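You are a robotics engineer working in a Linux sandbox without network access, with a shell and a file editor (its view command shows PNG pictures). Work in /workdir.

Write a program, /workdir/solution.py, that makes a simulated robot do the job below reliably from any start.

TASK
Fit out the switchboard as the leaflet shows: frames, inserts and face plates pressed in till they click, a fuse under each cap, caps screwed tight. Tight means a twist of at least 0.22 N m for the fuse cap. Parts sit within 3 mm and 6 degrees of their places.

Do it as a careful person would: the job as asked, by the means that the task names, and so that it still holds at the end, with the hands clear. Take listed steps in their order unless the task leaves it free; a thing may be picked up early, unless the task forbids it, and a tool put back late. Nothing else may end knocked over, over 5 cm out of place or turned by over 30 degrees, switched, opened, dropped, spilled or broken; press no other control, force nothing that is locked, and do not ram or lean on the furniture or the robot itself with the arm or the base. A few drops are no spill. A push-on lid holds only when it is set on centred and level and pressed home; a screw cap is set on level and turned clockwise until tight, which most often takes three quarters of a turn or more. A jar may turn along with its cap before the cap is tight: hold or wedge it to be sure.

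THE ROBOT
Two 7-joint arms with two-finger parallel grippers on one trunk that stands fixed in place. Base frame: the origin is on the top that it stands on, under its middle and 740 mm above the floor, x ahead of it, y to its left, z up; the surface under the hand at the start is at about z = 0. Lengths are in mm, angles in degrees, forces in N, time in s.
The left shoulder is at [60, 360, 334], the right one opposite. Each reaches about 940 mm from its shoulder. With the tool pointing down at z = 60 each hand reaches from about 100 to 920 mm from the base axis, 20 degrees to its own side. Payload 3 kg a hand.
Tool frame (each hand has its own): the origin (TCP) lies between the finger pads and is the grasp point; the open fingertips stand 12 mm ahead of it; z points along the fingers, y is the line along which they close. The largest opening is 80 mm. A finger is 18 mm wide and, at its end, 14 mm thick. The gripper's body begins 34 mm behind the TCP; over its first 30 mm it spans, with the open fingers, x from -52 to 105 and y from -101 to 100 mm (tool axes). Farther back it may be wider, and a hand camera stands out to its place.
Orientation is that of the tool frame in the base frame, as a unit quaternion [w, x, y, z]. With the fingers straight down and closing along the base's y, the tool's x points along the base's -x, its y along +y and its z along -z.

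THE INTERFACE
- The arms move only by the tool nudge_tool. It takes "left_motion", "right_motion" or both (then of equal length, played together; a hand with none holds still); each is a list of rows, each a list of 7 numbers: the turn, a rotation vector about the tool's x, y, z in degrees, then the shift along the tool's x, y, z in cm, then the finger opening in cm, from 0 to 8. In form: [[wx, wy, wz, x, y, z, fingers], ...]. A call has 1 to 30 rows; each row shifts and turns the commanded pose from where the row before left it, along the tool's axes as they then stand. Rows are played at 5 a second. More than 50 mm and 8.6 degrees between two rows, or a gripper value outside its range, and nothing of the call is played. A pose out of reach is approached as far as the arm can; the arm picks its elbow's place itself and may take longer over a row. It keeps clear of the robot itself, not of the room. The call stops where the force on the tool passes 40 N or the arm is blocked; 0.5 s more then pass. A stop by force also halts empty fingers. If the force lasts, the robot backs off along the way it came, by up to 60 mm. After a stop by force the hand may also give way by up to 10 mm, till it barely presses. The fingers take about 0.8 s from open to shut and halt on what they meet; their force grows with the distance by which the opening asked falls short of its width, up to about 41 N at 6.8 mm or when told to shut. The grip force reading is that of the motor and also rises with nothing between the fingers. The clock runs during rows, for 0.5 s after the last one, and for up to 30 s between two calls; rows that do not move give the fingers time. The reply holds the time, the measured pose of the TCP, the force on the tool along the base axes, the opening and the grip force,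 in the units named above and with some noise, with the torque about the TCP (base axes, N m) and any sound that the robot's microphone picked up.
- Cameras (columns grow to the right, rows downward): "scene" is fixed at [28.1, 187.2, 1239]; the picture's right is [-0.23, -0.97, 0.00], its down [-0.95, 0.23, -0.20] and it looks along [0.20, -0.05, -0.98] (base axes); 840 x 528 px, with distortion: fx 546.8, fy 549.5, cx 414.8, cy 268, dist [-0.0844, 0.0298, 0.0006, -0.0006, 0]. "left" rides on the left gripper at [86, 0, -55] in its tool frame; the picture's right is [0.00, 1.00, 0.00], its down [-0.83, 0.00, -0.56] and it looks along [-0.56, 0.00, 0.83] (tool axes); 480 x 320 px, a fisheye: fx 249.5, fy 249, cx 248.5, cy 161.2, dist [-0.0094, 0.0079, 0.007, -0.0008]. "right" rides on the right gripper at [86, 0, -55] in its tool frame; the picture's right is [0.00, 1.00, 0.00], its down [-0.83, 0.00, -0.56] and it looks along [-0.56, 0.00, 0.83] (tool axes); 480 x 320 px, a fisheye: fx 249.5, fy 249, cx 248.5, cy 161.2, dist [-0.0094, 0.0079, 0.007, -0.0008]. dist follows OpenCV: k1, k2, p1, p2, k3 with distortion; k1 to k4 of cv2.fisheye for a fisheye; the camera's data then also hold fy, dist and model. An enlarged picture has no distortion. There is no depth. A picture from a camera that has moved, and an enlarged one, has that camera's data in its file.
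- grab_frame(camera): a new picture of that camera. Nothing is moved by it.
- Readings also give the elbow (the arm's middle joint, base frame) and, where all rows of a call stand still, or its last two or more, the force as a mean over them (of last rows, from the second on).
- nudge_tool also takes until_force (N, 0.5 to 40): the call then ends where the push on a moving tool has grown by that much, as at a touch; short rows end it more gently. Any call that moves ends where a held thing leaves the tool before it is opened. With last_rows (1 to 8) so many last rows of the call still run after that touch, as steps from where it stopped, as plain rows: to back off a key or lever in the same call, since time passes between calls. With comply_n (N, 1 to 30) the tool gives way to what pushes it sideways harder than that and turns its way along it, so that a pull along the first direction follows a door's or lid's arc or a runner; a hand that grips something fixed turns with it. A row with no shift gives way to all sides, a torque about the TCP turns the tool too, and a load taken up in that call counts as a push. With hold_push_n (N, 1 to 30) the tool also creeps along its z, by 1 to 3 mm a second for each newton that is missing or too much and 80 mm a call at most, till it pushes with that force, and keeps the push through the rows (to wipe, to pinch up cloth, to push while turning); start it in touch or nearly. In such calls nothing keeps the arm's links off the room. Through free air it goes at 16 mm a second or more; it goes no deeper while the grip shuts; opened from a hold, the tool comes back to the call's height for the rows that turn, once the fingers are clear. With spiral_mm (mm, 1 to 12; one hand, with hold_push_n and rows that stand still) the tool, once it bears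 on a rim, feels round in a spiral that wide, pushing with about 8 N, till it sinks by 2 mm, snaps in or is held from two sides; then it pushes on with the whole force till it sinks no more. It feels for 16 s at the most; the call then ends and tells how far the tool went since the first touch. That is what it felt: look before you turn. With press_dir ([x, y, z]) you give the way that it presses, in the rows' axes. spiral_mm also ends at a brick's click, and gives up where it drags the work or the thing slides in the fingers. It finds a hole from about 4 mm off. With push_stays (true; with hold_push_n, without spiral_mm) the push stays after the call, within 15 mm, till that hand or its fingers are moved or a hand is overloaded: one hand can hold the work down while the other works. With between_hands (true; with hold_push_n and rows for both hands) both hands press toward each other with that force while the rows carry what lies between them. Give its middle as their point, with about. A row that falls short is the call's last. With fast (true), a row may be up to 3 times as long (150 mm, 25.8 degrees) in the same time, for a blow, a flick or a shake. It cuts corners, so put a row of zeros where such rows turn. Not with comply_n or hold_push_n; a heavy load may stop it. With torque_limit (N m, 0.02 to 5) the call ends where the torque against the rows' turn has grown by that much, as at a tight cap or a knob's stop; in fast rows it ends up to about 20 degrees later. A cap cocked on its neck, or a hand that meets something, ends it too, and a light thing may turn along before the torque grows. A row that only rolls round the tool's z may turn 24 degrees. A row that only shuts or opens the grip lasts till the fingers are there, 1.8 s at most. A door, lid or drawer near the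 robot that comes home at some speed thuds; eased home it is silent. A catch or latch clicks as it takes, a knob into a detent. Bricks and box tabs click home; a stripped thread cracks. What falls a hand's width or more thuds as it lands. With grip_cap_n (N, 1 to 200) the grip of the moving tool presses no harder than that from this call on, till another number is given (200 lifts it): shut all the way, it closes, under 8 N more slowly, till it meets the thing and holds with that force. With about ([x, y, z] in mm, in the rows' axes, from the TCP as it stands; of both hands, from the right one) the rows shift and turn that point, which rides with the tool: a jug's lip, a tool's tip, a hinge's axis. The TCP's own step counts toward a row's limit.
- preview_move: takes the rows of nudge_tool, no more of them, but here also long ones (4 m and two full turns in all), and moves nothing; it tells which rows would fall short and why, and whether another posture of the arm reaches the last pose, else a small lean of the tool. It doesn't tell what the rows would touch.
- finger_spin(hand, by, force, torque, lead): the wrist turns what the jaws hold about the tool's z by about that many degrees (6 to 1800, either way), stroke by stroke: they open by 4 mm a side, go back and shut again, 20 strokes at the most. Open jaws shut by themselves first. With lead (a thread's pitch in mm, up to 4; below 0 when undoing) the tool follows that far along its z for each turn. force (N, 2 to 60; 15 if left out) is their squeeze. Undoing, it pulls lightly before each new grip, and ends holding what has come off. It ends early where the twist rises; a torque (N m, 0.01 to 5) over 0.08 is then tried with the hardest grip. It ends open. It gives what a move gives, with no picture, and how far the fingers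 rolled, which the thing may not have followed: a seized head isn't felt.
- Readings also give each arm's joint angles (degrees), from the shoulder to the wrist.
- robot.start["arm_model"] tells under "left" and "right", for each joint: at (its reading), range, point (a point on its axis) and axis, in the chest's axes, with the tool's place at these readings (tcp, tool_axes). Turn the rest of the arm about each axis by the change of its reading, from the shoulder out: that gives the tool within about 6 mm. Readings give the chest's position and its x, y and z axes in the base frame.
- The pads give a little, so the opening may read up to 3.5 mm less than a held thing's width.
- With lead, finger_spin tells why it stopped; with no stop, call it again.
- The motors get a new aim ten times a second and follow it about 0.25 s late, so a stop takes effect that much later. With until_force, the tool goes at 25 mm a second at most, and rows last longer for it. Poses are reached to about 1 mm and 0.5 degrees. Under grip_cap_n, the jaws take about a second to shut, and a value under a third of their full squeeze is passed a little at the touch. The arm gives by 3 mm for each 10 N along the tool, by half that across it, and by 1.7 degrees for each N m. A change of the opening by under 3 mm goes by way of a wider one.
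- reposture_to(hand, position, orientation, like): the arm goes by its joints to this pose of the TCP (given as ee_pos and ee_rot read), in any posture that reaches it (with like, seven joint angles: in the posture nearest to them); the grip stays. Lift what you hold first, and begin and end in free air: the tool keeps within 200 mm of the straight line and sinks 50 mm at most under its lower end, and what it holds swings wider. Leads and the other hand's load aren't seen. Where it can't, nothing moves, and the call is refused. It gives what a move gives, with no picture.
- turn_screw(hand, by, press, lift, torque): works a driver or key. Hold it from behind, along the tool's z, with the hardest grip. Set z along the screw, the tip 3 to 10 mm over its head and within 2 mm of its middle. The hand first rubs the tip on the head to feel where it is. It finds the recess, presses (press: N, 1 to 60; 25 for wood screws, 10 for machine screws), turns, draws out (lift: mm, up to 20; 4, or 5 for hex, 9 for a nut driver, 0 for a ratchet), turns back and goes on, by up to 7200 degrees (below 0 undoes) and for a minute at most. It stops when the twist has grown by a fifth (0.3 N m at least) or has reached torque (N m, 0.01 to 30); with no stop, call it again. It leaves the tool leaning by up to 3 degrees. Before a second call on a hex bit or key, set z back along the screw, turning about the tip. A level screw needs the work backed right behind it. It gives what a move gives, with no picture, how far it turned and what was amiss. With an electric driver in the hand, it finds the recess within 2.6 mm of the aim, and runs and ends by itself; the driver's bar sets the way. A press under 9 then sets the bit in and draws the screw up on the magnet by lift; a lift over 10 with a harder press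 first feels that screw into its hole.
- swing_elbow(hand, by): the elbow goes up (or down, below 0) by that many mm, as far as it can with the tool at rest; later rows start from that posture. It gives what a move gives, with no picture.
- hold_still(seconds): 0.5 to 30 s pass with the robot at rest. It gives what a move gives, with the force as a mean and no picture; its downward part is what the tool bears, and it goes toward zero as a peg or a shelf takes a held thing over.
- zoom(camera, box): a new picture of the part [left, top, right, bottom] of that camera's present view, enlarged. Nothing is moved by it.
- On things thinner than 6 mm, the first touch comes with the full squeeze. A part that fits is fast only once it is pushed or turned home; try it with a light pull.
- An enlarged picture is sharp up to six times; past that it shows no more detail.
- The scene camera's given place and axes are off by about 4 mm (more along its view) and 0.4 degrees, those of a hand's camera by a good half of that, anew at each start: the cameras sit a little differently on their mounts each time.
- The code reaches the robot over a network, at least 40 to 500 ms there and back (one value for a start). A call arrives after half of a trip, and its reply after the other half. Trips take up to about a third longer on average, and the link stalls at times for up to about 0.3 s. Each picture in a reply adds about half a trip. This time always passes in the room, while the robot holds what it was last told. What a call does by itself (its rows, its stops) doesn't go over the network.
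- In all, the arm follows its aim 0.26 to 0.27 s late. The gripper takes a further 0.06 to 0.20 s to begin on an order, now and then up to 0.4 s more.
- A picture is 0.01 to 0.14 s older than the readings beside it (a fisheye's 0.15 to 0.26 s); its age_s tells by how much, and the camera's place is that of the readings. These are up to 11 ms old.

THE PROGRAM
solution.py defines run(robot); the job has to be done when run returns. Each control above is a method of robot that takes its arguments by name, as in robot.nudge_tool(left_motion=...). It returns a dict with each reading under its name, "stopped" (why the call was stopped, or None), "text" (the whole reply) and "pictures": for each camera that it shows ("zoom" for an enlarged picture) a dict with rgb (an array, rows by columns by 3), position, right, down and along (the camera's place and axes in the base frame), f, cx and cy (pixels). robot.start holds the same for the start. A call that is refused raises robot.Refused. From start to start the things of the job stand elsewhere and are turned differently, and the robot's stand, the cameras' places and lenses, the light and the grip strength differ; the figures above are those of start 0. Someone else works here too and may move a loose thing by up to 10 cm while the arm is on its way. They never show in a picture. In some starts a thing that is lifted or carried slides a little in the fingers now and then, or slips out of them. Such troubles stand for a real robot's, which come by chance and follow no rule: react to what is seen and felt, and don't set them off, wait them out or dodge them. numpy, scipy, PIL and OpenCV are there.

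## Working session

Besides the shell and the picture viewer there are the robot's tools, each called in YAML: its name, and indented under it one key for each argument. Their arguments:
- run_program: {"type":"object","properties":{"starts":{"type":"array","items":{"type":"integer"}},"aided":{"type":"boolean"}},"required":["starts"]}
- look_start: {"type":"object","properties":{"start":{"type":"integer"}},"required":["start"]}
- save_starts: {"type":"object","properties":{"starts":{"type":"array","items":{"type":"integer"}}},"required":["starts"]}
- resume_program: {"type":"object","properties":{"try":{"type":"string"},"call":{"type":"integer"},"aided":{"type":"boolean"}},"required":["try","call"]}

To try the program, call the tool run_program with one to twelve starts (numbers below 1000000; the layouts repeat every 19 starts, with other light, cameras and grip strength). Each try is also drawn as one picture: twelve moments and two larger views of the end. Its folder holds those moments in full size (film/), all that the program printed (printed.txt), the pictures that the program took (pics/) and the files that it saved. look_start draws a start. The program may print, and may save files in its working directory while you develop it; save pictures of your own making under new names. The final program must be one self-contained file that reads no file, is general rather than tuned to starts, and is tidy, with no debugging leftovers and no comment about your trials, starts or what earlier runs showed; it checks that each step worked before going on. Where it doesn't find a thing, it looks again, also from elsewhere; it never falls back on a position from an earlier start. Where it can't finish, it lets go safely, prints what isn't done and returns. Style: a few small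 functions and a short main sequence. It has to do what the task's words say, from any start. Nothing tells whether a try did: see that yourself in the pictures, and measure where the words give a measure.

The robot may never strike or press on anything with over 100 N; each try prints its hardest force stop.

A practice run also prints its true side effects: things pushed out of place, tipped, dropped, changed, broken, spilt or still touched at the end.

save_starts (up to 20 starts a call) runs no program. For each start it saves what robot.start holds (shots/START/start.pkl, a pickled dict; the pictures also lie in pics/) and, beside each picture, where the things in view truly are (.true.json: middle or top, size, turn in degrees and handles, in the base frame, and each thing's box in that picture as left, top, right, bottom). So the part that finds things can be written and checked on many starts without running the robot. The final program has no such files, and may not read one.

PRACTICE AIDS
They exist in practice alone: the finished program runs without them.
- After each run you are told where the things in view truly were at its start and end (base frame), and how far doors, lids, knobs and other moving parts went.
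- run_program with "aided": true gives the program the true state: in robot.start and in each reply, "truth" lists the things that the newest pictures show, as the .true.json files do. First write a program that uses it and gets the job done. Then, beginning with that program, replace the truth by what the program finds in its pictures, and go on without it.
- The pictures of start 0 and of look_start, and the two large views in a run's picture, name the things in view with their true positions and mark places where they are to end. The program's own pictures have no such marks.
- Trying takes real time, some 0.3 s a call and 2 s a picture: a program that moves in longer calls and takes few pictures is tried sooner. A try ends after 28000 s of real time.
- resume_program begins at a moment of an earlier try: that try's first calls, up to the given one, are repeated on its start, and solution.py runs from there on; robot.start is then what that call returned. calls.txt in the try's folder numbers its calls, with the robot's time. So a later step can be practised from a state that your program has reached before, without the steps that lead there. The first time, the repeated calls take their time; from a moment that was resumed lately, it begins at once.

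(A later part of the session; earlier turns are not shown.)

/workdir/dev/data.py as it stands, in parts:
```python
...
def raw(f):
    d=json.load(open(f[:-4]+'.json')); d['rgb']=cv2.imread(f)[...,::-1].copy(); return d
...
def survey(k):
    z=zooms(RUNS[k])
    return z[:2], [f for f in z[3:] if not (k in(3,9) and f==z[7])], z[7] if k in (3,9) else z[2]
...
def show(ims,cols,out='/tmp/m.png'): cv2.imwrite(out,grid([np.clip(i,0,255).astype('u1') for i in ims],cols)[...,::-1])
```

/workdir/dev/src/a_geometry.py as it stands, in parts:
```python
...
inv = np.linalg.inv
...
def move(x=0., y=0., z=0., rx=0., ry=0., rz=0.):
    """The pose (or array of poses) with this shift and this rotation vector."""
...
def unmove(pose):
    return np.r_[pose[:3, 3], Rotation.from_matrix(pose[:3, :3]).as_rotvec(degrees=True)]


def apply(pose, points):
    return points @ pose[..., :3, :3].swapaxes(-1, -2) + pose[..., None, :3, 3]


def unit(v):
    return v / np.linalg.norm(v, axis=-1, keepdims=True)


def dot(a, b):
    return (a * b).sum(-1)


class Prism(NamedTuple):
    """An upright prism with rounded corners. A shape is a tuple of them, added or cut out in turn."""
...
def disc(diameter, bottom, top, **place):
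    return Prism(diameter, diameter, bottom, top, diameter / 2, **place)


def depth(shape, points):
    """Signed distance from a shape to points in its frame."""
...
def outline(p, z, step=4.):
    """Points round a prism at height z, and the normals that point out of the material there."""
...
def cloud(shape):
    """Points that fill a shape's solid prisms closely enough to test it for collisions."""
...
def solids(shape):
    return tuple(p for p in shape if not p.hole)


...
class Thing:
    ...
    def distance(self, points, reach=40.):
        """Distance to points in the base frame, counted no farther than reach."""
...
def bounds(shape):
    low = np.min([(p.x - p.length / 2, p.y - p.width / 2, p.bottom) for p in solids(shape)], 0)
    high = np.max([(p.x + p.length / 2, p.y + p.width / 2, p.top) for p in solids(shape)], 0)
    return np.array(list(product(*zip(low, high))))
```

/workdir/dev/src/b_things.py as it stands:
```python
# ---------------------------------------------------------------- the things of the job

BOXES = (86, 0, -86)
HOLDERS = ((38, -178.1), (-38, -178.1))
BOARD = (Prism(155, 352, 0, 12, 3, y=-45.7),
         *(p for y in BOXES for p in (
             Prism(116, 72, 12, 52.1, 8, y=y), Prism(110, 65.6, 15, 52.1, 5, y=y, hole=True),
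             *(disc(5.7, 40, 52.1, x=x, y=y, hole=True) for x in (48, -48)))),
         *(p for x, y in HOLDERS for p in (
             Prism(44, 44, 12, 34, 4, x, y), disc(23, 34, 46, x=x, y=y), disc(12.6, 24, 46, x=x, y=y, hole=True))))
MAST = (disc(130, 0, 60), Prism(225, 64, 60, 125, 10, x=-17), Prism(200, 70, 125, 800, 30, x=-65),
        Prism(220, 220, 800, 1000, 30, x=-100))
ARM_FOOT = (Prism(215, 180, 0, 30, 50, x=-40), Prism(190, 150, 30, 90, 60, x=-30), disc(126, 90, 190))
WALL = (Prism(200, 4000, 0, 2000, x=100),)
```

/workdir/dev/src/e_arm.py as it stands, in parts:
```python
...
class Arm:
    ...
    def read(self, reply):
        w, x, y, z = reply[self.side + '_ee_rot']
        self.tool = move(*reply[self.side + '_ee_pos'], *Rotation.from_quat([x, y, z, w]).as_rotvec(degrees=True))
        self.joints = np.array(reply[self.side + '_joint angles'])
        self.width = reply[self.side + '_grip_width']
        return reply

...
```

View /tmp/m.png

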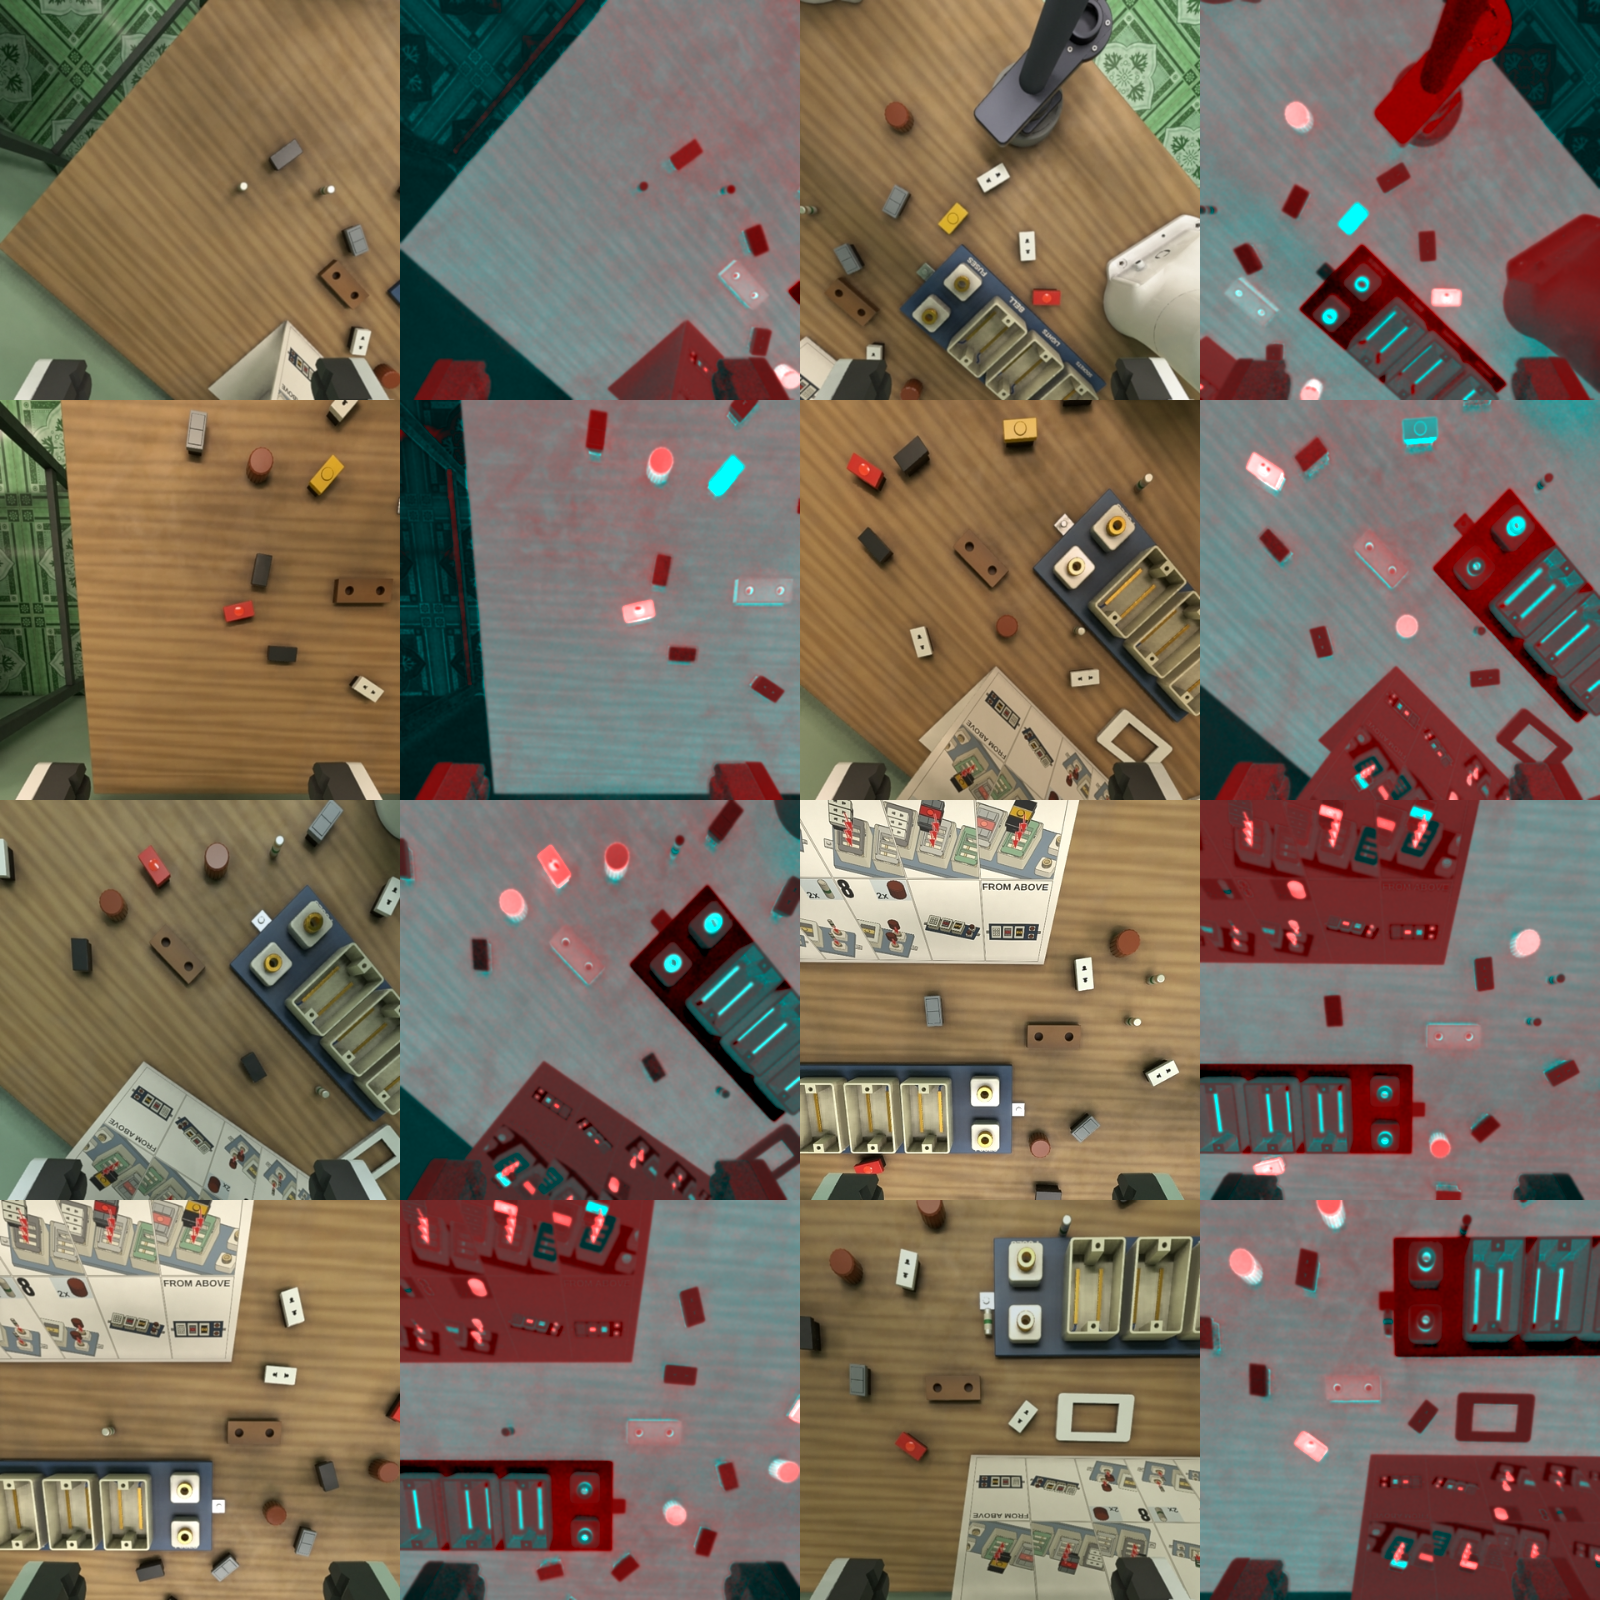

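```bash
cd /workdir/dev; cat > src/d_vision.py <<'E'
# ---------------------------------------------------------------- finding things by their footprints

class Picture:
    """An enlarged (distortion-free) picture. fix is the camera's offset from where it is said to be."""

    def __init__(self, data, fix, wood=None):
        self.said = move(*data['position'])
        self.said[:3, :3] = Rotation.from_matrix(np.stack([data['right'], data['down'], data['along']], 1)).as_matrix()
        self.fix, self.focal, self.centre = fix, data['f'], np.array([data['cx'], data['cy']]) - .5
        self.rgb = cv2.GaussianBlur(data['rgb'].astype(np.float32), (0, 0), .8)
        r, g, b = np.moveaxis(np.log(self.rgb + 8), -1, 0)
        tint = np.stack([r - g, g - b], -1)
        if wood is None:
            middle = self.plan(tint, np.arange(200, 600, 4.), np.arange(-400, 400, 4.), 0)
            wood = np.median(middle[(middle > [.03, .2]).all(-1)], 0)
        alike = np.linalg.norm(tint - wood, axis=-1) < .07
        self.wood = np.median(tint[alike], 0) if alike.mean() > .1 else wood
        red, yellow = unit(self.wood)
        strength, hue = (tint - self.wood) @ [red, yellow], (tint - self.wood) @ [yellow, -red]
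        self.colour = np.stack([strength, hue, (r + g + b) / 3], -1).astype(np.float32)
        self.bare = (1.5 - np.hypot(hue / .06, strength / np.where(strength < 0, .14, .28))).clip(0, 1).astype(np.float32)

    @property
    def pose(self):
        return self.said @ self.fix

    def project(self, points):
        ray = apply(inv(self.pose), points)
        return ray[..., :2] / ray[..., 2:].clip(1) * self.focal + self.centre

    @staticmethod
    def sample(image, pixels):
        pixels = pixels.astype(np.float32)
        return cv2.remap(image, pixels[..., 0], pixels[..., 1], cv2.INTER_LINEAR)

    def plan(self, image, x, y, z):
        """An image of this picture laid out on the level z, with x down its rows and y along them."""
        return self.sample(image, self.project(np.stack(np.broadcast_arrays(x[:, None], y, z), -1)))


@lru_cache(None)
def stencils(footprint, step, yaw, rim):
    """Weights that average a plan over a footprint and over the rim around it."""
    half = int((np.linalg.norm(bounds(footprint)[0, :2]) + rim + 2 * step) / step)
    ticks = np.arange(-half, half + 1) * step
    points = np.stack(np.broadcast_arrays(ticks[:, None], ticks, 0.), -1)
    d = depth([p._replace(bottom=-999, top=999) for p in footprint], apply(move(rz=-yaw), points))
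    inside, around = (-d / step + .2).clip(0, 1), (d / step - .4).clip(0, 1) * ((rim - d) / step + 1).clip(0, 1)
    return [(w / w.sum()).astype(np.float32) for w in (inside, around)]


def match_footprint(footprint, covered, bare, x, y, yaws, rim=5):
    """Poses where the footprint is covered and bare table lies round it, as (score, pose), best first."""
    scores = []
    for yaw in yaws:
        inside, around = stencils(footprint, x[1] - x[0], yaw, rim)
        scores.append(cv2.filter2D(covered, -1, inside) + cv2.filter2D(bare, -1, around) - 1)
    best, turn = np.max(scores, 0), np.argmax(scores, 0)
    peaks = np.argwhere((best == cv2.dilate(best, np.ones((11, 11)))) & (best > .3))
    return sorted(((best[i, j], move(x[i], y[j], rz=yaws[turn[i, j]])) for i, j in peaks), key=lambda m: -m[0])


def spot(picture, footprint, x, y):
    """Where a picture shows something that stands on this footprint."""
    p = footprint[0]
    bare = [picture.plan(picture.bare, x, y, z) for z in (0, *np.linspace(p.bottom, p.top, 3))]
    yaws = (0,) if p.length == 2 * p.radius else range(0, 180, 9 if p.length < 60 else 5)
    return match_footprint(footprint, 1 - np.mean(bare[1:], 0), np.max(bare, 0), x, y, yaws)


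E
cat > /tmp/t.py <<'E'
import sys,time; sys.path.insert(0,'/workdir/dev')
from data import *
exec(open('src/a_geometry.py').read()+open('src/b_things.py').read()+open('src/d_vision.py').read())
FP=dict(plate=(Prism(120,74,5,9,7),Prism(73.2,46,0,9,hole=True)),frame=(Prism(108,56,6,11,6),*(Prism(20.7,40.7,0,11,x=x,hole=True) for x in (-24.5,0,24.5))),
 insert=(Prism(45,23.3,18,25,2),),cap=(disc(34,8,30),),fuse=(disc(12,12,36),),lying=(Prism(32,12,4,8),),block=(Prism(84,36,14,20),))
import pickle; out={}
t=time.time()
for k in range(19):
    ov,tiles,leaf=survey(k); ov=[Picture(raw(f),move()) for f in ov]
    pics=[Picture(raw(f),move(),ov[int(i<4)].wood) for i,f in enumerate(tiles)]
    c=[]
    for i,p in enumerate(pics):
        x,y=(np.arange(-330,330,2.)+v for v in p.pose[:2,3])
        for n,fp in FP.items():
            c+=[(s,n,T,i) for s,T in spot(p,fp,x,y) if s>.45]
    c.sort(key=lambda m:-m[0]); out[k]=c
    keep=[]
    for s,n,T,i in c:
        if all(Thing(solids(FP[m]),U).distance(apply(T,cloud(FP[n]))*[1,1,0]+[0,0,FP[m][0].top]).min()>1 for _,m,U,_ in keep): keep.append((s,n,T,i))
    print(k,[o.wood for o in ov],*[n+' '+' '.join('%d'%(s*100) for s,m,T,i in keep if m==n) +';' for n in FP])
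pickle.dump(out,open('/tmp/c.pkl','wb')); print(time.time()-t)
E
python /tmp/t.py
```

```text
< truncated: earlier output is in /tmp/bash_jobs.1000/e2bf852a3846/stdout >
0 50 50 50 50 50 49 49 48 48 48 48 47 47 47 47 47 45 45; lying 84 84 80 55 53 49 46; block 75 71 54;
4 [array([0.15, 0.34], dtype=float32), array([0.18, 0.34], dtype=float32)] plate 87 79; frame 92 81; insert 98 98 98 98 97 97 96 95 95 94 93 93 92 91 88 86 81 79 71 70 60 56 51 49 45 45; cap 97 93 70 68 66 66 63 61 58 57 54 45; fuse 99 99 99 99 99 99 99 99 99 99 99 99 99 98 98 97 97 96 96 95 91 89 87 87 87 85 84 84 84 84 82 82 81 80 79 78 77 77 75 75 73 73 73 73 72 71 70 70 70 70 69 69 68 68 68 68 68 68 68 68 68 68 68 68 68 68 68 68 68 68 68 68 68 68 68 68 68 68 68 68 68 68 68 68 68 68 68 68 68 68 68 68 68 68 68 68 68 68 68 68 68 68 68 68 68 68 68 68 67 67 67 67 67 67 67 67 67 67 66 66 66 66 66 66 65 65 65 65 65 65 65 64 64 64 64 64 64 64 64 63 63 63 63 63 63 63 63 63 62 62 62 62 62 62 62 61 61 61 61 61 61 60 60 60 59 59 59 59 59 59 59 58 56 56 55 55 55 55 55 55 55 53 53 53 53 52 52 52 52 52 52 52 52 51 51 51 51 51 51 51 51 51 51 51 51 51 51 51 51 51 51 51 51 51 51 51 51 51 51 51 51 51 51 51 51 50 50 50 50 50 50 50 50 50 50 50 50 50 50 50 50 50 50 50 50 50 50 50 50 50 50 50 50 50 50 50 50 50 50 50 50 50 50 50 50 50 50 50 50 50 50 50 50 50 50 50 50 50 50 50 50 50 49 49 49 49 49 49 49 49 49 49 49 49 48 48 48 48 48 48 48 48 48 48 47 47 46 46 45 45 45 45 45 45 45 45 45 45; lying 85 84 84 83 60 55 55 50 48; block 75 71 50 47 47 47 46;
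5 [array([0.16, 0.34], dtype=float32), array([0.15, 0.32], dtype=float32)] plate 91; frame ; insert 98 98 98 97 97 97 96 96 95 94 90 87 86 86 80 79 78 78 77 77 75 75 74 73 67 63 61 55 54 51 48 48 46 45 45 45; cap 95 91 73 59 59 54 54 49 46 45; fuse 99 99 99 93 93 92 91 90 90 89 89 89 89 88 87 87 87 86 86 84 84 84 84 84 84 83 83 82 82 82 81 80 80 80 80 79 79 78 78 78 78 78 77 77 75 74 74 74 72 72 71 71 71 70 70 70 70 70 70 70 70 70 70 69 69 69 69 69 69 69 69 69 69 69 69 69 69 68 68 68 68 68 68 68 68 68 68 68 68 68 68 68 68 68 68 68 68 68 68 68 68 68 68 68 68 68 68 68 68 68 68 68 68 68 68 68 68 68 68 68 68 68 68 68 68 67 67 67 67 67 67 67 67 67 67 67 67 67 67 67 66 66 66 66 66 66 66 66 66 66 66 66 66 66 66 66 66 66 66 66 66 66 66 66 66 66 65 65 65 65 64 64 64 64 63 63 63 63 63 63 63 63 63 63 63 63 62 62 62 61 61 61 61 61 61 61 61 61 60 60 60 60 60 60 60 59 59 59 59 59 59 58 58 57 56 55 55 54 54 54 53 53 53 53 53 53 53 52 52 52 52 52 52 52 52 52 52 52 52 52 52 52 52 52 52 52 52 52 52 52 52 52 51 51 51 51 51 51 51 51 51 51 51 51 51 51 51 51 51 51 51 51 51 51 51 51 51 51 51 51 51 51 51 51 51 51 51 51 51 51 51 51 50 50 50 50 50 50 50 50 50 50 50 50 50 50 50 50 50 50 50 50 50 50 50 50 50 50 49 49 49 49 49 49 49 49 49 49 48 48 47 45 45 45 45 45; lying 84 84 84 81 81 70 63 62 60 59 57 56 55 51 49 49 45; block 55;
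6 [array([0.15, 0.35], dtype=float32), array([0.19, 0.35], dtype=float32)] plate 80; frame ; insert 99 98 98 97 96 95 93 89 89 87 77 76 75 75 73 73 73 72 71 71 67 63 62 60 50 48 46 45; cap 97 96 72 67 63 63 63 62 61 59 54 54 53 50; fuse 99 99 99 99 99 99 99 99 99 99 99 99 99 98 98 98 97 97 97 97 94 91 88 88 87 87 87 87 86 84 84 84 84 83 82 81 80 79 78 78 78 78 78 77 76 75 75 74 74 74 74 73 73 73 73 73 72 72 71 71 71 71 70 70 70 70 70 70 70 70 70 70 70 70 70 70 70 70 70 70 70 70 70 70 69 69 69 69 69 69 69 68 68 68 68 68 68 68 68 68 68 68 68 68 68 68 68 68 68 68 68 68 68 68 68 68 68 68 68 68 68 68 68 68 68 68 68 68 68 68 68 68 68 68 68 68 68 68 68 68 68 68 68 68 68 68 68 68 68 68 67 67 67 67 67 67 67 67 67 67 67 67 67 67 67 67 67 66 66 66 66 66 66 66 66 65 65 65 65 65 65 65 65 65 65 65 64 64 64 64 64 64 64 64 64 64 64 64 64 63 63 63 63 63 63 63 63 62 62 62 62 62 62 62 62 62 62 62 62 62 61 61 61 60 60 60 60 60 60 59 59 58 58 58 57 56 56 56 55 55 55 55 55 55 55 55 54 54 54 54 53 53 53 53 53 53 53 53 53 53 53 53 53 53 53 52 52 52 52 52 52 52 52 52 52 52 52 52 52 52 52 52 52 52 51 51 51 51 51 51 51 51 51 51 51 51 51 51 51 51 51 51 51 51 51 51 51 51 51 51 51 51 51 51 51 51 51 51 51 51 50 50 50 50 50 50 50 50 50 50 50 50 50 50 50 50 50 50 50 50 50 50 50 50 50 50 50 50 49 49 49 49 49 49 49 49 49 48 48 48 46 45;
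Still running in the background as job /tmp/bash_jobs.1000/e2bf852a3846 (pid 2515).
```

```bash
kill -- -$(cat /tmp/bash_jobs.1000/e2bf852a3846/pid); cd /workdir/dev; python - <<'E'
p='src/d_vision.py'; s=open(p).read()
a=s.index("@lru_cache(None)\ndef stencils")
s=s[:a]+'''@lru_cache(None)
def stencil(footprint, step, yaw, rim):
    """Weights that give the mean of a plan round a footprint less its mean on it."""
    half = int((np.linalg.norm(bounds(footprint)[0, :2]) + rim + 2 * step) / step)
    ticks = np.arange(-half, half + 1) * step
    points = np.stack(np.broadcast_arrays(ticks[:, None], ticks, 0.), -1)
    d = depth([p._replace(bottom=-999, top=999) for p in footprint], apply(move(rz=-yaw), points))
    inside, around = (-d / step + .2).clip(0, 1), (d / step - .4).clip(0, 1) * ((rim - d) / step + 1).clip(0, 1)
    return (around / around.sum() - inside / inside.sum()).astype(np.float32)


def match_footprint(footprint, bare, x, y, yaws, least=.5, rim=5):
    """Poses where a footprint is covered and bare table lies round it, as (score, pose), best first."""
    scores = [cv2.filter2D(bare, -1, stencil(footprint, x[1] - x[0], yaw, rim)) for yaw in yaws]
    best, turn = np.max(scores, 0), np.argmax(scores, 0)
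    peaks = np.argwhere((best == cv2.dilate(best, np.ones((11, 11)))) & (best > least))
    return sorted(((best[i, j], move(x[i], y[j], rz=yaws[turn[i, j]])) for i, j in peaks), key=lambda m: -m[0])


def spot(picture, footprint, x, y):
    """Where a picture shows something that stands on this footprint."""
    p = footprint[0]
    bare = np.max([picture.plan(picture.bare, x, y, z) for z in (p.bottom, p.top)], 0)
    yaws = (0,) if p.length == 2 * p.radius else range(0, 180, 10 if p.length < 60 else 5)
    return match_footprint(footprint, bare, x, y, yaws)


'''
open(p,'w').write(s)
E
cat > /tmp/t.py <<'E'
import sys,time; sys.path.insert(0,'/workdir/dev')
from data import *
exec(open('src/a_geometry.py').read()+open('src/b_things.py').read()+open('src/d_vision.py').read())
FP=dict(plate=(Prism(120,74,2,9,7),Prism(73.2,46,0,9,hole=True)),frame=(Prism(108,56,8,11,6),*(Prism(20.7,40.7,0,11,x=x,hole=True) for x in (-24.5,0,24.5))),
 insert=(Prism(45,23.3,18,25,2),),cap=(disc(34,8,30),),fuse=(disc(12,14,28),),lying=(Prism(32,12,4,8),),block=(Prism(84,36,14,20),))
import pickle; out={}
t=time.time()
for k in range(19):
    ov,tiles,leaf=survey(k); ov=[Picture(raw(f),move()) for f in ov]
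    pics=[Picture(raw(f),move(),ov[int(i<4)].wood) for i,f in enumerate(tiles)]
    c=[]
    for i,p in enumerate(pics):
        x,y=(np.arange(-330,330,2.)+v for v in p.pose[:2,3])
        for n,fp in FP.items():
            c+=[(s,n,T,i) for s,T in spot(p,fp,x,y)]
    c.sort(key=lambda m:-m[0]); out[k]=c
    keep=[]
    for s,n,T,i in c:
        if all(np.linalg.norm(U[:2,3]-T[:2,3])>100 or Thing(solids(FP[m]),U).distance(apply(T,cloud(FP[n]))*[1,1,0]+[0,0,FP[m][0].top]).min()>1 for _,m,U,_ in keep): keep.append((s,n,T,i))
    print(k,*[n+' '+' '.join(['%d'%(s*100) for s,m,T,i in keep if m==n][:12]) +';' for n in FP],flush=True)
    if time.time()-t>200: break
pickle.dump(out,open('/tmp/c.pkl','wb')); print(time.time()-t)
E
timeout 300 python /tmp/t.py
```

```text
0 plate 92 82; frame 86; insert 91 89 89 87 83 82 80 79 76 70 68 68; cap 95 89; fuse 88 87 86 72 64 64 60 60 57 56 55 55; lying 74 73 70 70 69 66 62 60 57 57 56 56; block 83 68 65 64 62 56;
1 plate 91 90 84; frame 70 69; insert 90 90 90 89 87 83 82 82 70 69 68 67; cap 94 84 66 66; fuse 80 76 63 60 58 56 55 54 53 52 51 50; lying 74 73 73 72 71 70 70 67 67 67 66 64; block 76 51 50;
2 plate 89 86 78; frame 68 64; insert 90 88 86 85 83 82 77 76 73 67 66 62; cap 86 76 68 63 63 61 57; fuse 85 75 63 57 57 57 56 56 56 55 54 54; lying 70 70 68 67 66 65 62 62 61 60 60 56; block 62 62;
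3 plate 91 82 81; frame 73; insert 92 90 89 88 87 86 85 84 67 63 53 50; cap 89 88 61 56; fuse 92 65 64 64 62 57 56 56 55 53 53 53; lying 74 73 70 70 64 62 61 60 59 58 58 56; block 60 53 51 51;
4 plate 86 81 78; frame 84 72; insert 94 92 88 87 87 87 84 81 68 66 66 66; cap 90 86 59; fuse 82 81 68 64 64 64 64 64 57 57 56 56; lying 71 70 70 67 63 62 59 58 55 55 55 54; block 61 51 51;
5 plate 94 88 83; frame ; insert 92 91 91 91 89 88 82 82 71 68 68 67; cap 91 82; fuse 88 64 64 63 61 60 60 59 58 58 58 58; lying 70 70 70 62 62 61 61 61 61 60 59 59; block 60 51 51 51;
206.2528853416443
```

```bash
cd /workdir/dev; cat > /tmp/t2.py <<'E'
import sys,time; sys.path.insert(0,'/workdir/dev')
from data import *
exec(open('src/a_geometry.py').read()+open('src/b_things.py').read()+open('src/d_vision.py').read())
ims=[]
for k,ii in ((5,(2,3,4,7)),(11,(3,4,7)),(18,(3,))):
    ov,tiles,leaf=survey(k); ov=[Picture(raw(f),move()) for f in ov]
    for i in ii:
        p=Picture(raw(tiles[i]),move(),ov[int(i<4)].wood); ims+=[p.rgb,p.bare*255]
show([cv2.resize(i,(400,400)) for i in ims],4)
E
python /tmp/t2.py
```

```text
(no output)
```

View /tmp/m.png

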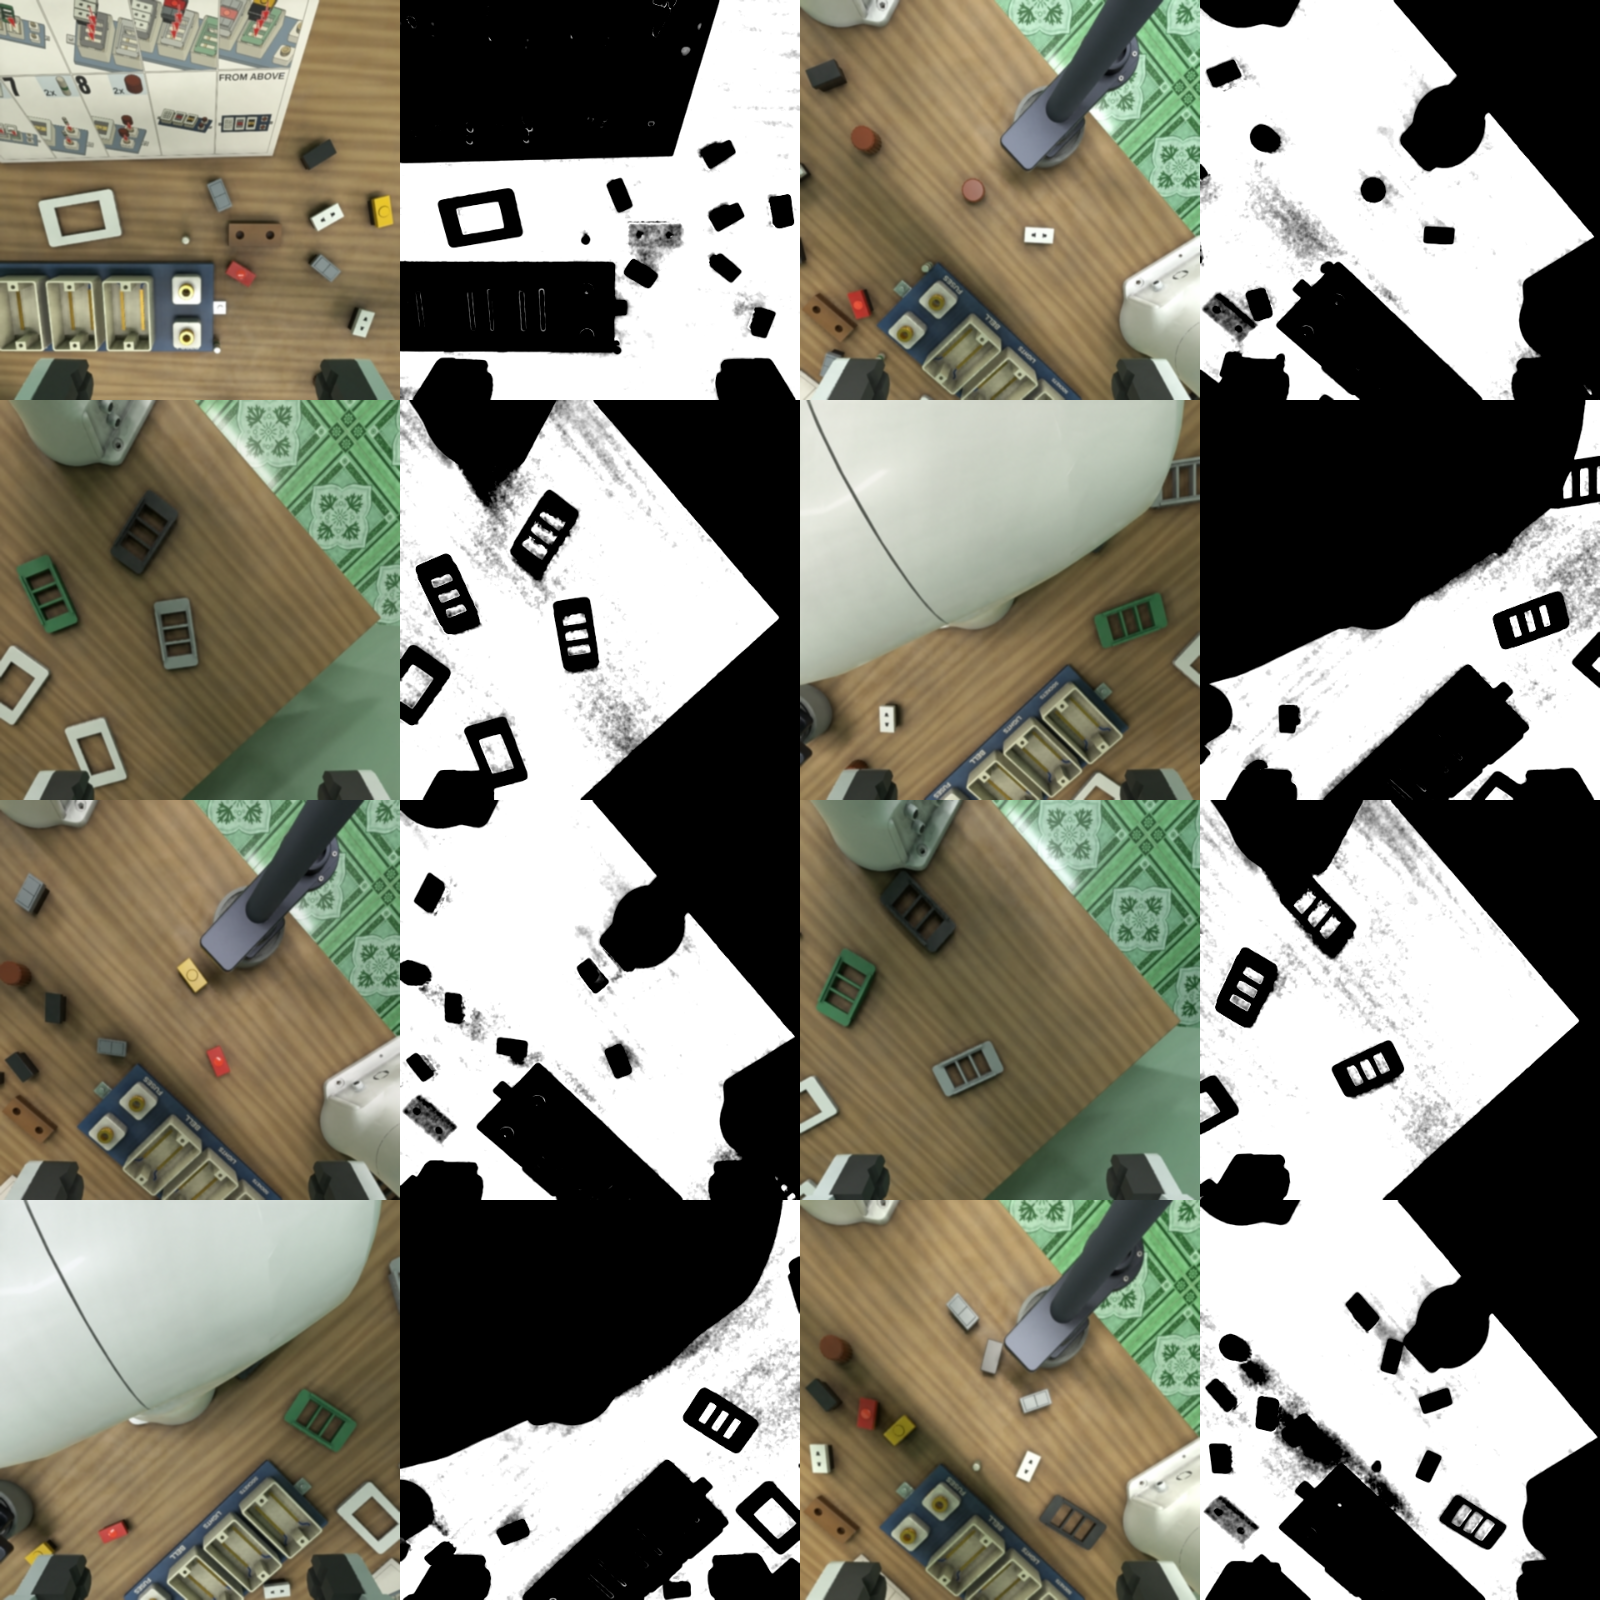

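```bash
cd /workdir/dev; cat > src/b_things.py <<'E'
# ---------------------------------------------------------------- the things of the job

BOXES = (86, 0, -86)
SLOTS = (24.5, 0, -24.5)
HOLDERS = ((38, -178.1), (-38, -178.1))
BOARD = (Prism(155, 352, 0, 12, 3, y=-45.7),
         *(p for y in BOXES for p in (
             Prism(116, 72, 12, 52.1, 8, y=y), Prism(110, 65.6, 15, 52.1, 5, y=y, hole=True),
             *(Prism(14, 13, 12, 52.1, 2, x, y) for x in (48.5, -48.5)),
             *(disc(5.7, 40, 52.1, x=x, y=y, hole=True) for x in (48, -48)))),
         *(p for x, y in HOLDERS for p in (
             Prism(44, 44, 12, 34, 4, x, y), disc(23, 34, 46, x=x, y=y), disc(12.6, 24, 46, x=x, y=y, hole=True))),
         *(Prism(22, 22, 0, 3, y=y) for y in (141.3, -232.7)))
LEAFLET = tuple(Prism(200 - 11 * k, 425, 0, 20 * k + 20, x=5.5 * k) for k in range(14))
MAST = (disc(110, 0, 90), Prism(225, 64, 90, 125, 10, x=-17), Prism(200, 70, 125, 800, 30, x=-65),
        Prism(220, 220, 800, 1000, 30, x=-100))
ARM_FOOT = (Prism(215, 180, 0, 30, 50, x=-40), Prism(190, 150, 30, 90, 60, x=-30), disc(126, 90, 190))
WALL = (Prism(200, 4000, 0, 2000, x=100),)

SHAPES = {
    'frame': (Prism(108, 56, 8, 11, 6), Prism(82, 45, 0, 8), *(Prism(78, 4, 11, 14, y=y) for y in (26, -26)),
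              *(Prism(20.7, 40.7, -1, 11, x=x, hole=True) for x in SLOTS)),
    'insert': (Prism(23.3, 45, 16, 25, 1.5), Prism(19.6, 39.6, 0, 16)),
    'plate': (Prism(120, 74, 0, 9, 7), Prism(73.2, 46, -1, 9, hole=True)),
    'fuse': (disc(12, 0, 36),),
    'cap': (disc(34, 0, 30),),
    'stand': (Prism(84, 36, 0, 20, 2),)}
E
python - <<'E'
p='src/d_vision.py'; s=open(p).read()
a=s.index("        self.colour = "); b=s.index("    @property\n    def pose")
s=s[:a]+'''        odd = np.hypot(hue / np.where(hue > 0, .065, .13), strength / np.where(strength < 0, .16, .3))
        light, weight = (r + g + b) / 3, (odd < .7) + np.float32(1e-4)
        light -= cv2.blur(light * weight, (161, 161)) / cv2.blur(weight, (161, 161))
        self.colour = np.stack([strength, hue, light], -1).astype(np.float32)
        self.table = (2 - 2 * np.hypot(odd, light.clip(0) / .6)).clip(-.5, .5).astype(np.float32) + .5
        self.blue = ((-.5 - strength) * 8 + .5).clip(0, 1).astype(np.float32)

'''+s[b:]
s=s.replace("""    d = depth([p._replace(bottom=-999, top=999) for p in footprint], apply(move(rz=-yaw), points))
    inside, around = (-d / step + .2).clip(0, 1), (d / step - .4).clip(0, 1) * ((rim - d) / step + 1).clip(0, 1)
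""","""    tall, points = [p._replace(bottom=-999, top=999) for p in footprint], apply(move(rz=-yaw), points)
    inside, away = (-depth(tall, points) / step + .2).clip(0, 1), depth(tall[:1], points) - 1.5
    around = (away / step + .5).clip(0, 1) * ((rim - away) / step + .5).clip(0, 1)
""")
s=s.replace("bare = np.max([picture.plan(picture.bare, x, y, z) for z in (p.bottom, p.top)], 0)","bare = np.max([picture.plan(np.maximum(picture.table, picture.blue), x, y, z) for z in (p.bottom, p.top)], 0)")
s+='''# ---------------------------------------------------------------- measuring things by their edges

@lru_cache(None)
def rims(shape):
    """Points on a shape's level edges, their directions, and a point of free air beside each."""
    found = []
    for p in shape:
        step = np.clip(min(p.length, p.width) / 14, 1.5, 4)
        for z, inward in ((p.top, -.5), (p.bottom, .5))[:1 if p.hole else 2]:
            points, normals = outline(p, z, step)
            beside = points + [0, 0, inward]
            real = (depth(shape, beside + .5 * normals) > 0) & (depth(shape, beside - .5 * normals) < 0)
            found.append(np.stack([points, np.cross(normals, [0, 0, 1]), points + .3 * normals + [0, 0, .3]])[:, real])
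    return np.concatenate(found, 1)


def flanks(shape, eye):
    """The same for the upright edges that bound each prism as it is seen from the eye."""
    found = []
    for p in solids(shape):
        points, normals = outline(p, 0, .3)
        ray, middle = unit(points[:, :2] - eye[:2]), [p.x, p.y] - eye[:2]
        bearing = ray[:, 0] * middle[1] - ray[:, 1] * middle[0]
        if depth([p._replace(bottom=-999, top=999)], eye) > 0:
            for k, z in product((bearing.argmin(), bearing.argmax()), np.arange(p.bottom + 2, p.top - 1, 2)):
                found.append([points[k] + [0, 0, z], [0, 0, 1], points[k] + .3 * normals[k] + [0, 0, z]])
    return np.reshape(found, (-1, 3, 3)).swapaxes(0, 1)


class Sight:
    """The edges of a thing that a picture can show, with other things in the way."""

    def __init__(self, picture, thing, others=()):
        eye = picture.pose[:3, 3]
        points, ways, air = np.concatenate([rims(thing.shape), flanks(thing.shape, unmove(inv(thing.pose) @ picture.pose)[:3])], 1)
        pixels = picture.project(apply(thing.pose, points))
        shown = ((pixels > 6) & (pixels < np.array(picture.rgb.shape[1::-1]) - 7)).all(1)
        air = apply(thing.pose, air[shown])[:, None]
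        rays = air + unit(eye - air) * np.geomspace(1, 130, 50)[:, None]
        shown[shown] = np.min([t.distance(rays, 3.).min(1) - gap for t, gap in ((thing, 0), *((t, .1) for t in others))], 0) > 0
        self.picture, self.points = picture, points[shown]
        self.along = unit(picture.project(apply(thing.pose, points + .1 * ways)) - pixels)[shown]
        self.across = self.along[:, ::-1] * [1, -1]
        self.scale = picture.focal / np.median(apply(inv(picture.pose) @ thing.pose, self.points)[:, 2]) if shown.any() else 1.

    def pixels(self, poses):
        return self.picture.project(apply(poses, self.points))

    def support(self, poses, blur):
        """How much of the edges the picture bears out (0 to 1), with the thing at each of these poses."""
        sigma = max(blur * self.scale, .5)
        image = cv2.GaussianBlur(self.picture.shade, (0, 0), sigma) * (sigma + 1)
        gx, gy = np.gradient(image, axis=(1, 0))
        tensor = np.stack([dot(gx, gx), dot(gx, gy), dot(gy, gy)], -1)
        xx, xy, yy = np.moveaxis(self.picture.sample(tensor, self.pixels(poses)), -1, 0)
        nx, ny = self.across.T
        across = np.sqrt((xx * nx * nx + 2 * xy * nx * ny + yy * ny * ny).clip(0))
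        return (across / (np.sqrt(xx + yy) + 6) * across / np.sqrt(xx + yy + 1e-6)).mean(-1)

    def match(self, pose, reach):
        """For each edge point the nearest clear edge within reach, in pixels, and its weight."""
        pixels, span = self.pixels(pose), max(2., reach * self.scale)
        ticks = np.arange(-np.ceil(span) - 1, np.ceil(span) + 1.1, .5)
        lines = pixels[:, None] + ticks[:, None] * self.across[:, None]
        profile = sum(self.picture.sample(self.picture.shade, lines + k * self.along[:, None]) for k in (-2, 0, 2)) / 3
        slope, ticks = np.linalg.norm(profile[:, 2:] - profile[:, :-2], axis=2), ticks[2:-2]
        before, here, after = slope[:, :-2], slope[:, 1:-1], slope[:, 2:]
        merit = np.sqrt(here) * (here >= np.maximum(before, after)) * np.exp(-(ticks / span) ** 2)
        best = np.arange(len(pixels)), merit.argmax(1)
        a, b, c = before[best], here[best], after[best]
        offset = ticks[best[1]] + .25 * ((a - c) / np.minimum(a - 2 * b + c, -1e-6)).clip(-1, 1)
        return pixels + offset[:, None] * self.across, (merit[best] > 0) * np.minimum(1, b / 10)


def search(sight, pose, span, step):
    """The best of the poses on a grid that reaches span (shifts, then turns) to both sides of a pose."""
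    size = np.linalg.norm(sight.points, axis=1).max()
    steps = [step] * 3 + [np.degrees(step / size)] * 3
    axes = [np.linspace(-s, s, 2 * int(np.ceil(s / d)) + 1) for s, d in zip(span, steps)]
    poses = pose @ move(*np.array(list(product(*axes))).T)
    return poses[sight.support(poses, step / 2).argmax()]


def settle(sights, poses_of, spread, reaches=(1.5, 1., .6, .6)):
    """The unknowns, each expected within its spread of 0, that lay the sights' edges on the pictures' own."""
    x = np.zeros(len(spread))
    for reach in reaches:
        matches = [sight.match(pose, reach) for sight, pose in zip(sights, poses_of(x))]

        def misses(x):
            return np.concatenate([dot(s.pixels(pose) - pixels, s.across) / s.scale * weight / (reach / 3)
                                   for s, pose, (pixels, weight) in zip(sights, poses_of(x), matches)])

        for _ in range(3):
            miss = misses(x)
            slopes = np.array([(misses(x + d) - miss) / 1e-3 for d in np.eye(len(x)) * 1e-3])
            trust, pull = .2 / (1 + miss ** 2), 1 / np.square(spread)
            x = x - np.linalg.solve(slopes * trust @ slopes.T + np.diag(pull), slopes @ (trust * miss) + pull * x)
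    return x


'''
s=s.replace("        r, g, b = np.moveaxis(np.log","        self.shade = np.sqrt(self.rgb) * 16\n        r, g, b = np.moveaxis(np.log")
open(p,'w').write(s)
E
cat > /tmp/t.py <<'E'
import sys,time; sys.path.insert(0,'/workdir/dev')
from data import *
exec(open('src/a_geometry.py').read()+open('src/b_things.py').read()+open('src/d_vision.py').read())
ims=[]
import pickle; out={}
for k in range(19):
    t=time.time()
    ov,tiles,leaf=survey(k); ov=[Picture(raw(f),move()) for f in ov]
    pics=[Picture(raw(f),move(),ov[int(i<4)].wood) for i,f in enumerate(tiles)]
    x,y=np.arange(-100,1000,4.),np.arange(-1100,1100,4.)
    wood=np.max([p.plan(p.table,x,y,0) for p in ov],0); w=cv2.morphologyEx((wood>.5).astype('u1'),cv2.MORPH_OPEN,np.ones((11,11)))
    r,c=np.nonzero(w); ext=x[r.max()],y[c.min()],y[c.max()]
    wood=np.max([p.plan(p.table,x,y,3) for p in ov+pics],0); blue=np.max([p.plan(p.blue,x,y,12) for p in pics],0)
    b=match_footprint(BOARD[:1],wood,x,y,range(0,180,2),.3,12); l=match_footprint(LEAFLET[:1],wood,x,y,range(-30,30,2),.3,20)
    print(k,ext,[(round(float(s),2),unmove(T)[[0,1,5]]) for s,T in b[:2]],[(round(float(s),2),unmove(T)[[0,1,5]]) for s,T in l[:2]],round(time.time()-t,1))
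    out[k]=(ext,b[0][1],l[0][1])
    if k<12: ims.append(np.dstack([wood*255,wood*255,np.maximum(wood,blue)*255])[::-1,::-1])
show(ims,3); pickle.dump(out,open('/tmp/fixed.pkl','wb'))
E
timeout 500 python /tmp/t.py
```

```text
0 (np.float64(828.0), np.float64(-596.0), np.float64(792.0)) [(0.55, array([336., 148.,   0.])), (0.51, array([-88., 364.,  92.]))] [(0.74, array([672., 112.,  -4.])), (0.52, array([336., 112.,   8.]))] 15.1
1 (np.float64(828.0), np.float64(-500.0), np.float64(896.0)) [(0.63, array([340., 248.,   0.])), (0.6, array([340., 212.,   0.]))] [(0.71, array([672., 188.,   0.])), (0.59, array([336., 200.,  -4.]))] 8.1
2 (np.float64(828.0), np.float64(-604.0), np.float64(800.0)) [(0.54, array([340., 112.,   0.])), (0.52, array([ 56., 396., 164.]))] [(0.68, array([672.,  72.,   2.])), (0.5, array([360., 112.,   0.]))] 8.4
3 (np.float64(776.0), np.float64(-448.0), np.float64(944.0)) [(0.69, array([288., 296.,   0.])), (0.62, array([284., 204., 178.]))] [(0.74, array([624., 196.,   0.])), (0.59, array([268., 240.,   0.]))] 17.4
4 (np.float64(832.0), np.float64(-796.0), np.float64(600.0)) [(0.64, array([344., -56.,   0.])), (0.56, array([ 344., -148.,  178.]))] [(0.73, array([ 688., -184.,    6.])), (0.53, array([ 324., -112.,    0.]))] 11.3
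5 (np.float64(832.0), np.float64(-500.0), np.float64(900.0)) [(0.66, array([340., 244.,   0.])), (0.62, array([340., 152., 178.]))] [(0.73, array([684., 144.,   2.])), (0.54, array([332., 212.,   4.]))] 16.0
6 (np.float64(832.0), np.float64(-500.0), np.float64(896.0)) [(0.67, array([336., 248.,   0.])), (0.64, array([336., 156., 178.]))] [(0.7, array([672., 208.,   0.])), (0.51, array([316., 176.,  -2.]))] 18.1
7 (np.float64(832.0), np.float64(-800.0), np.float64(600.0)) [(0.56, array([340., -56.,   0.])), (0.54, array([340., -84.,   0.]))] [(0.66, array([672.,   0.,   0.])), (0.53, array([ 328., -116.,    0.]))] 18.0
8 (np.float64(828.0), np.float64(-496.0), np.float64(892.0)) [(0.64, array([340., 248.,   0.])), (0.59, array([340., 208.,   0.]))] [(0.74, array([696., 268.,  -2.])), (0.53, array([328., 192.,   4.]))] 14.6
9 (np.float64(832.0), np.float64(-908.0), np.float64(496.0)) [(0.63, array([ 340., -156.,    0.])), (0.61, array([ 340., -184.,    0.]))] [(0.74, array([ 696., -284.,   -4.])), (0.52, array([ 348., -196.,    4.]))] 13.7
10 (np.float64(832.0), np.float64(-496.0), np.float64(900.0)) [(0.57, array([340., 248.,   0.])), (0.53, array([340., 212.,   0.]))] [(0.77, array([676., 188.,   0.])), (0.49, array([340., 188.,   8.]))] 9.9
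11 (np.float64(832.0), np.float64(-496.0), np.float64(892.0)) [(0.64, array([340., 244.,   0.])), (0.57, array([340., 152., 178.]))] [(0.72, array([664., 212.,   4.])), (0.54, array([344., 176.,  -6.]))] 8.8
12 (np.float64(784.0), np.float64(-552.0), np.float64(844.0)) [(0.66, array([288., 200.,   0.])), (0.61, array([288., 108., 178.]))] [(0.82, array([624., 180.,  -2.])), (0.52, array([272., 156.,   0.]))] 8.8
13 (np.float64(824.0), np.float64(-800.0), np.float64(596.0)) [(0.6, array([336., -56.,   0.])), (0.59, array([336., -84.,   0.]))] [(0.75, array([ 652., -140.,    2.])), (0.51, array([332., -92.,   8.]))] 9.5
14 (np.float64(828.0), np.float64(-496.0), np.float64(896.0)) [(0.62, array([340., 248.,   0.])), (0.6, array([340., 216.,   0.]))] [(0.73, array([636., 144.,   4.])), (0.55, array([324., 208.,   0.]))] 10.6
15 (np.float64(832.0), np.float64(-492.0), np.float64(896.0)) [(0.65, array([340., 248.,   0.])), (0.6, array([340., 212.,   0.]))] [(0.7, array([668., 188.,  -2.])), (0.55, array([328., 212.,   4.]))] 7.8
16 (np.float64(832.0), np.float64(-896.0), np.float64(504.0)) [(0.61, array([ 344., -184.,    0.])), (0.6, array([ 344., -152.,    0.]))] [(0.69, array([ 688., -148.,    8.])), (0.5, array([ 348., -188.,   -4.]))] 12.3
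17 (np.float64(828.0), np.float64(-800.0), np.float64(596.0)) [(0.68, array([340., -56.,   0.])), (0.62, array([ 336., -148.,  178.]))] [(0.69, array([684., -80.,  -6.])), (0.54, array([ 324., -100.,    2.]))] 8.3
18 (np.float64(828.0), np.float64(-504.0), np.float64(896.0)) [(0.72, array([336., 248.,   0.])), (0.69, array([336., 156., 178.]))] [(0.78, array([592., 236.,  -4.])), (0.57, array([332., 192.,  -4.]))] 11.8
```

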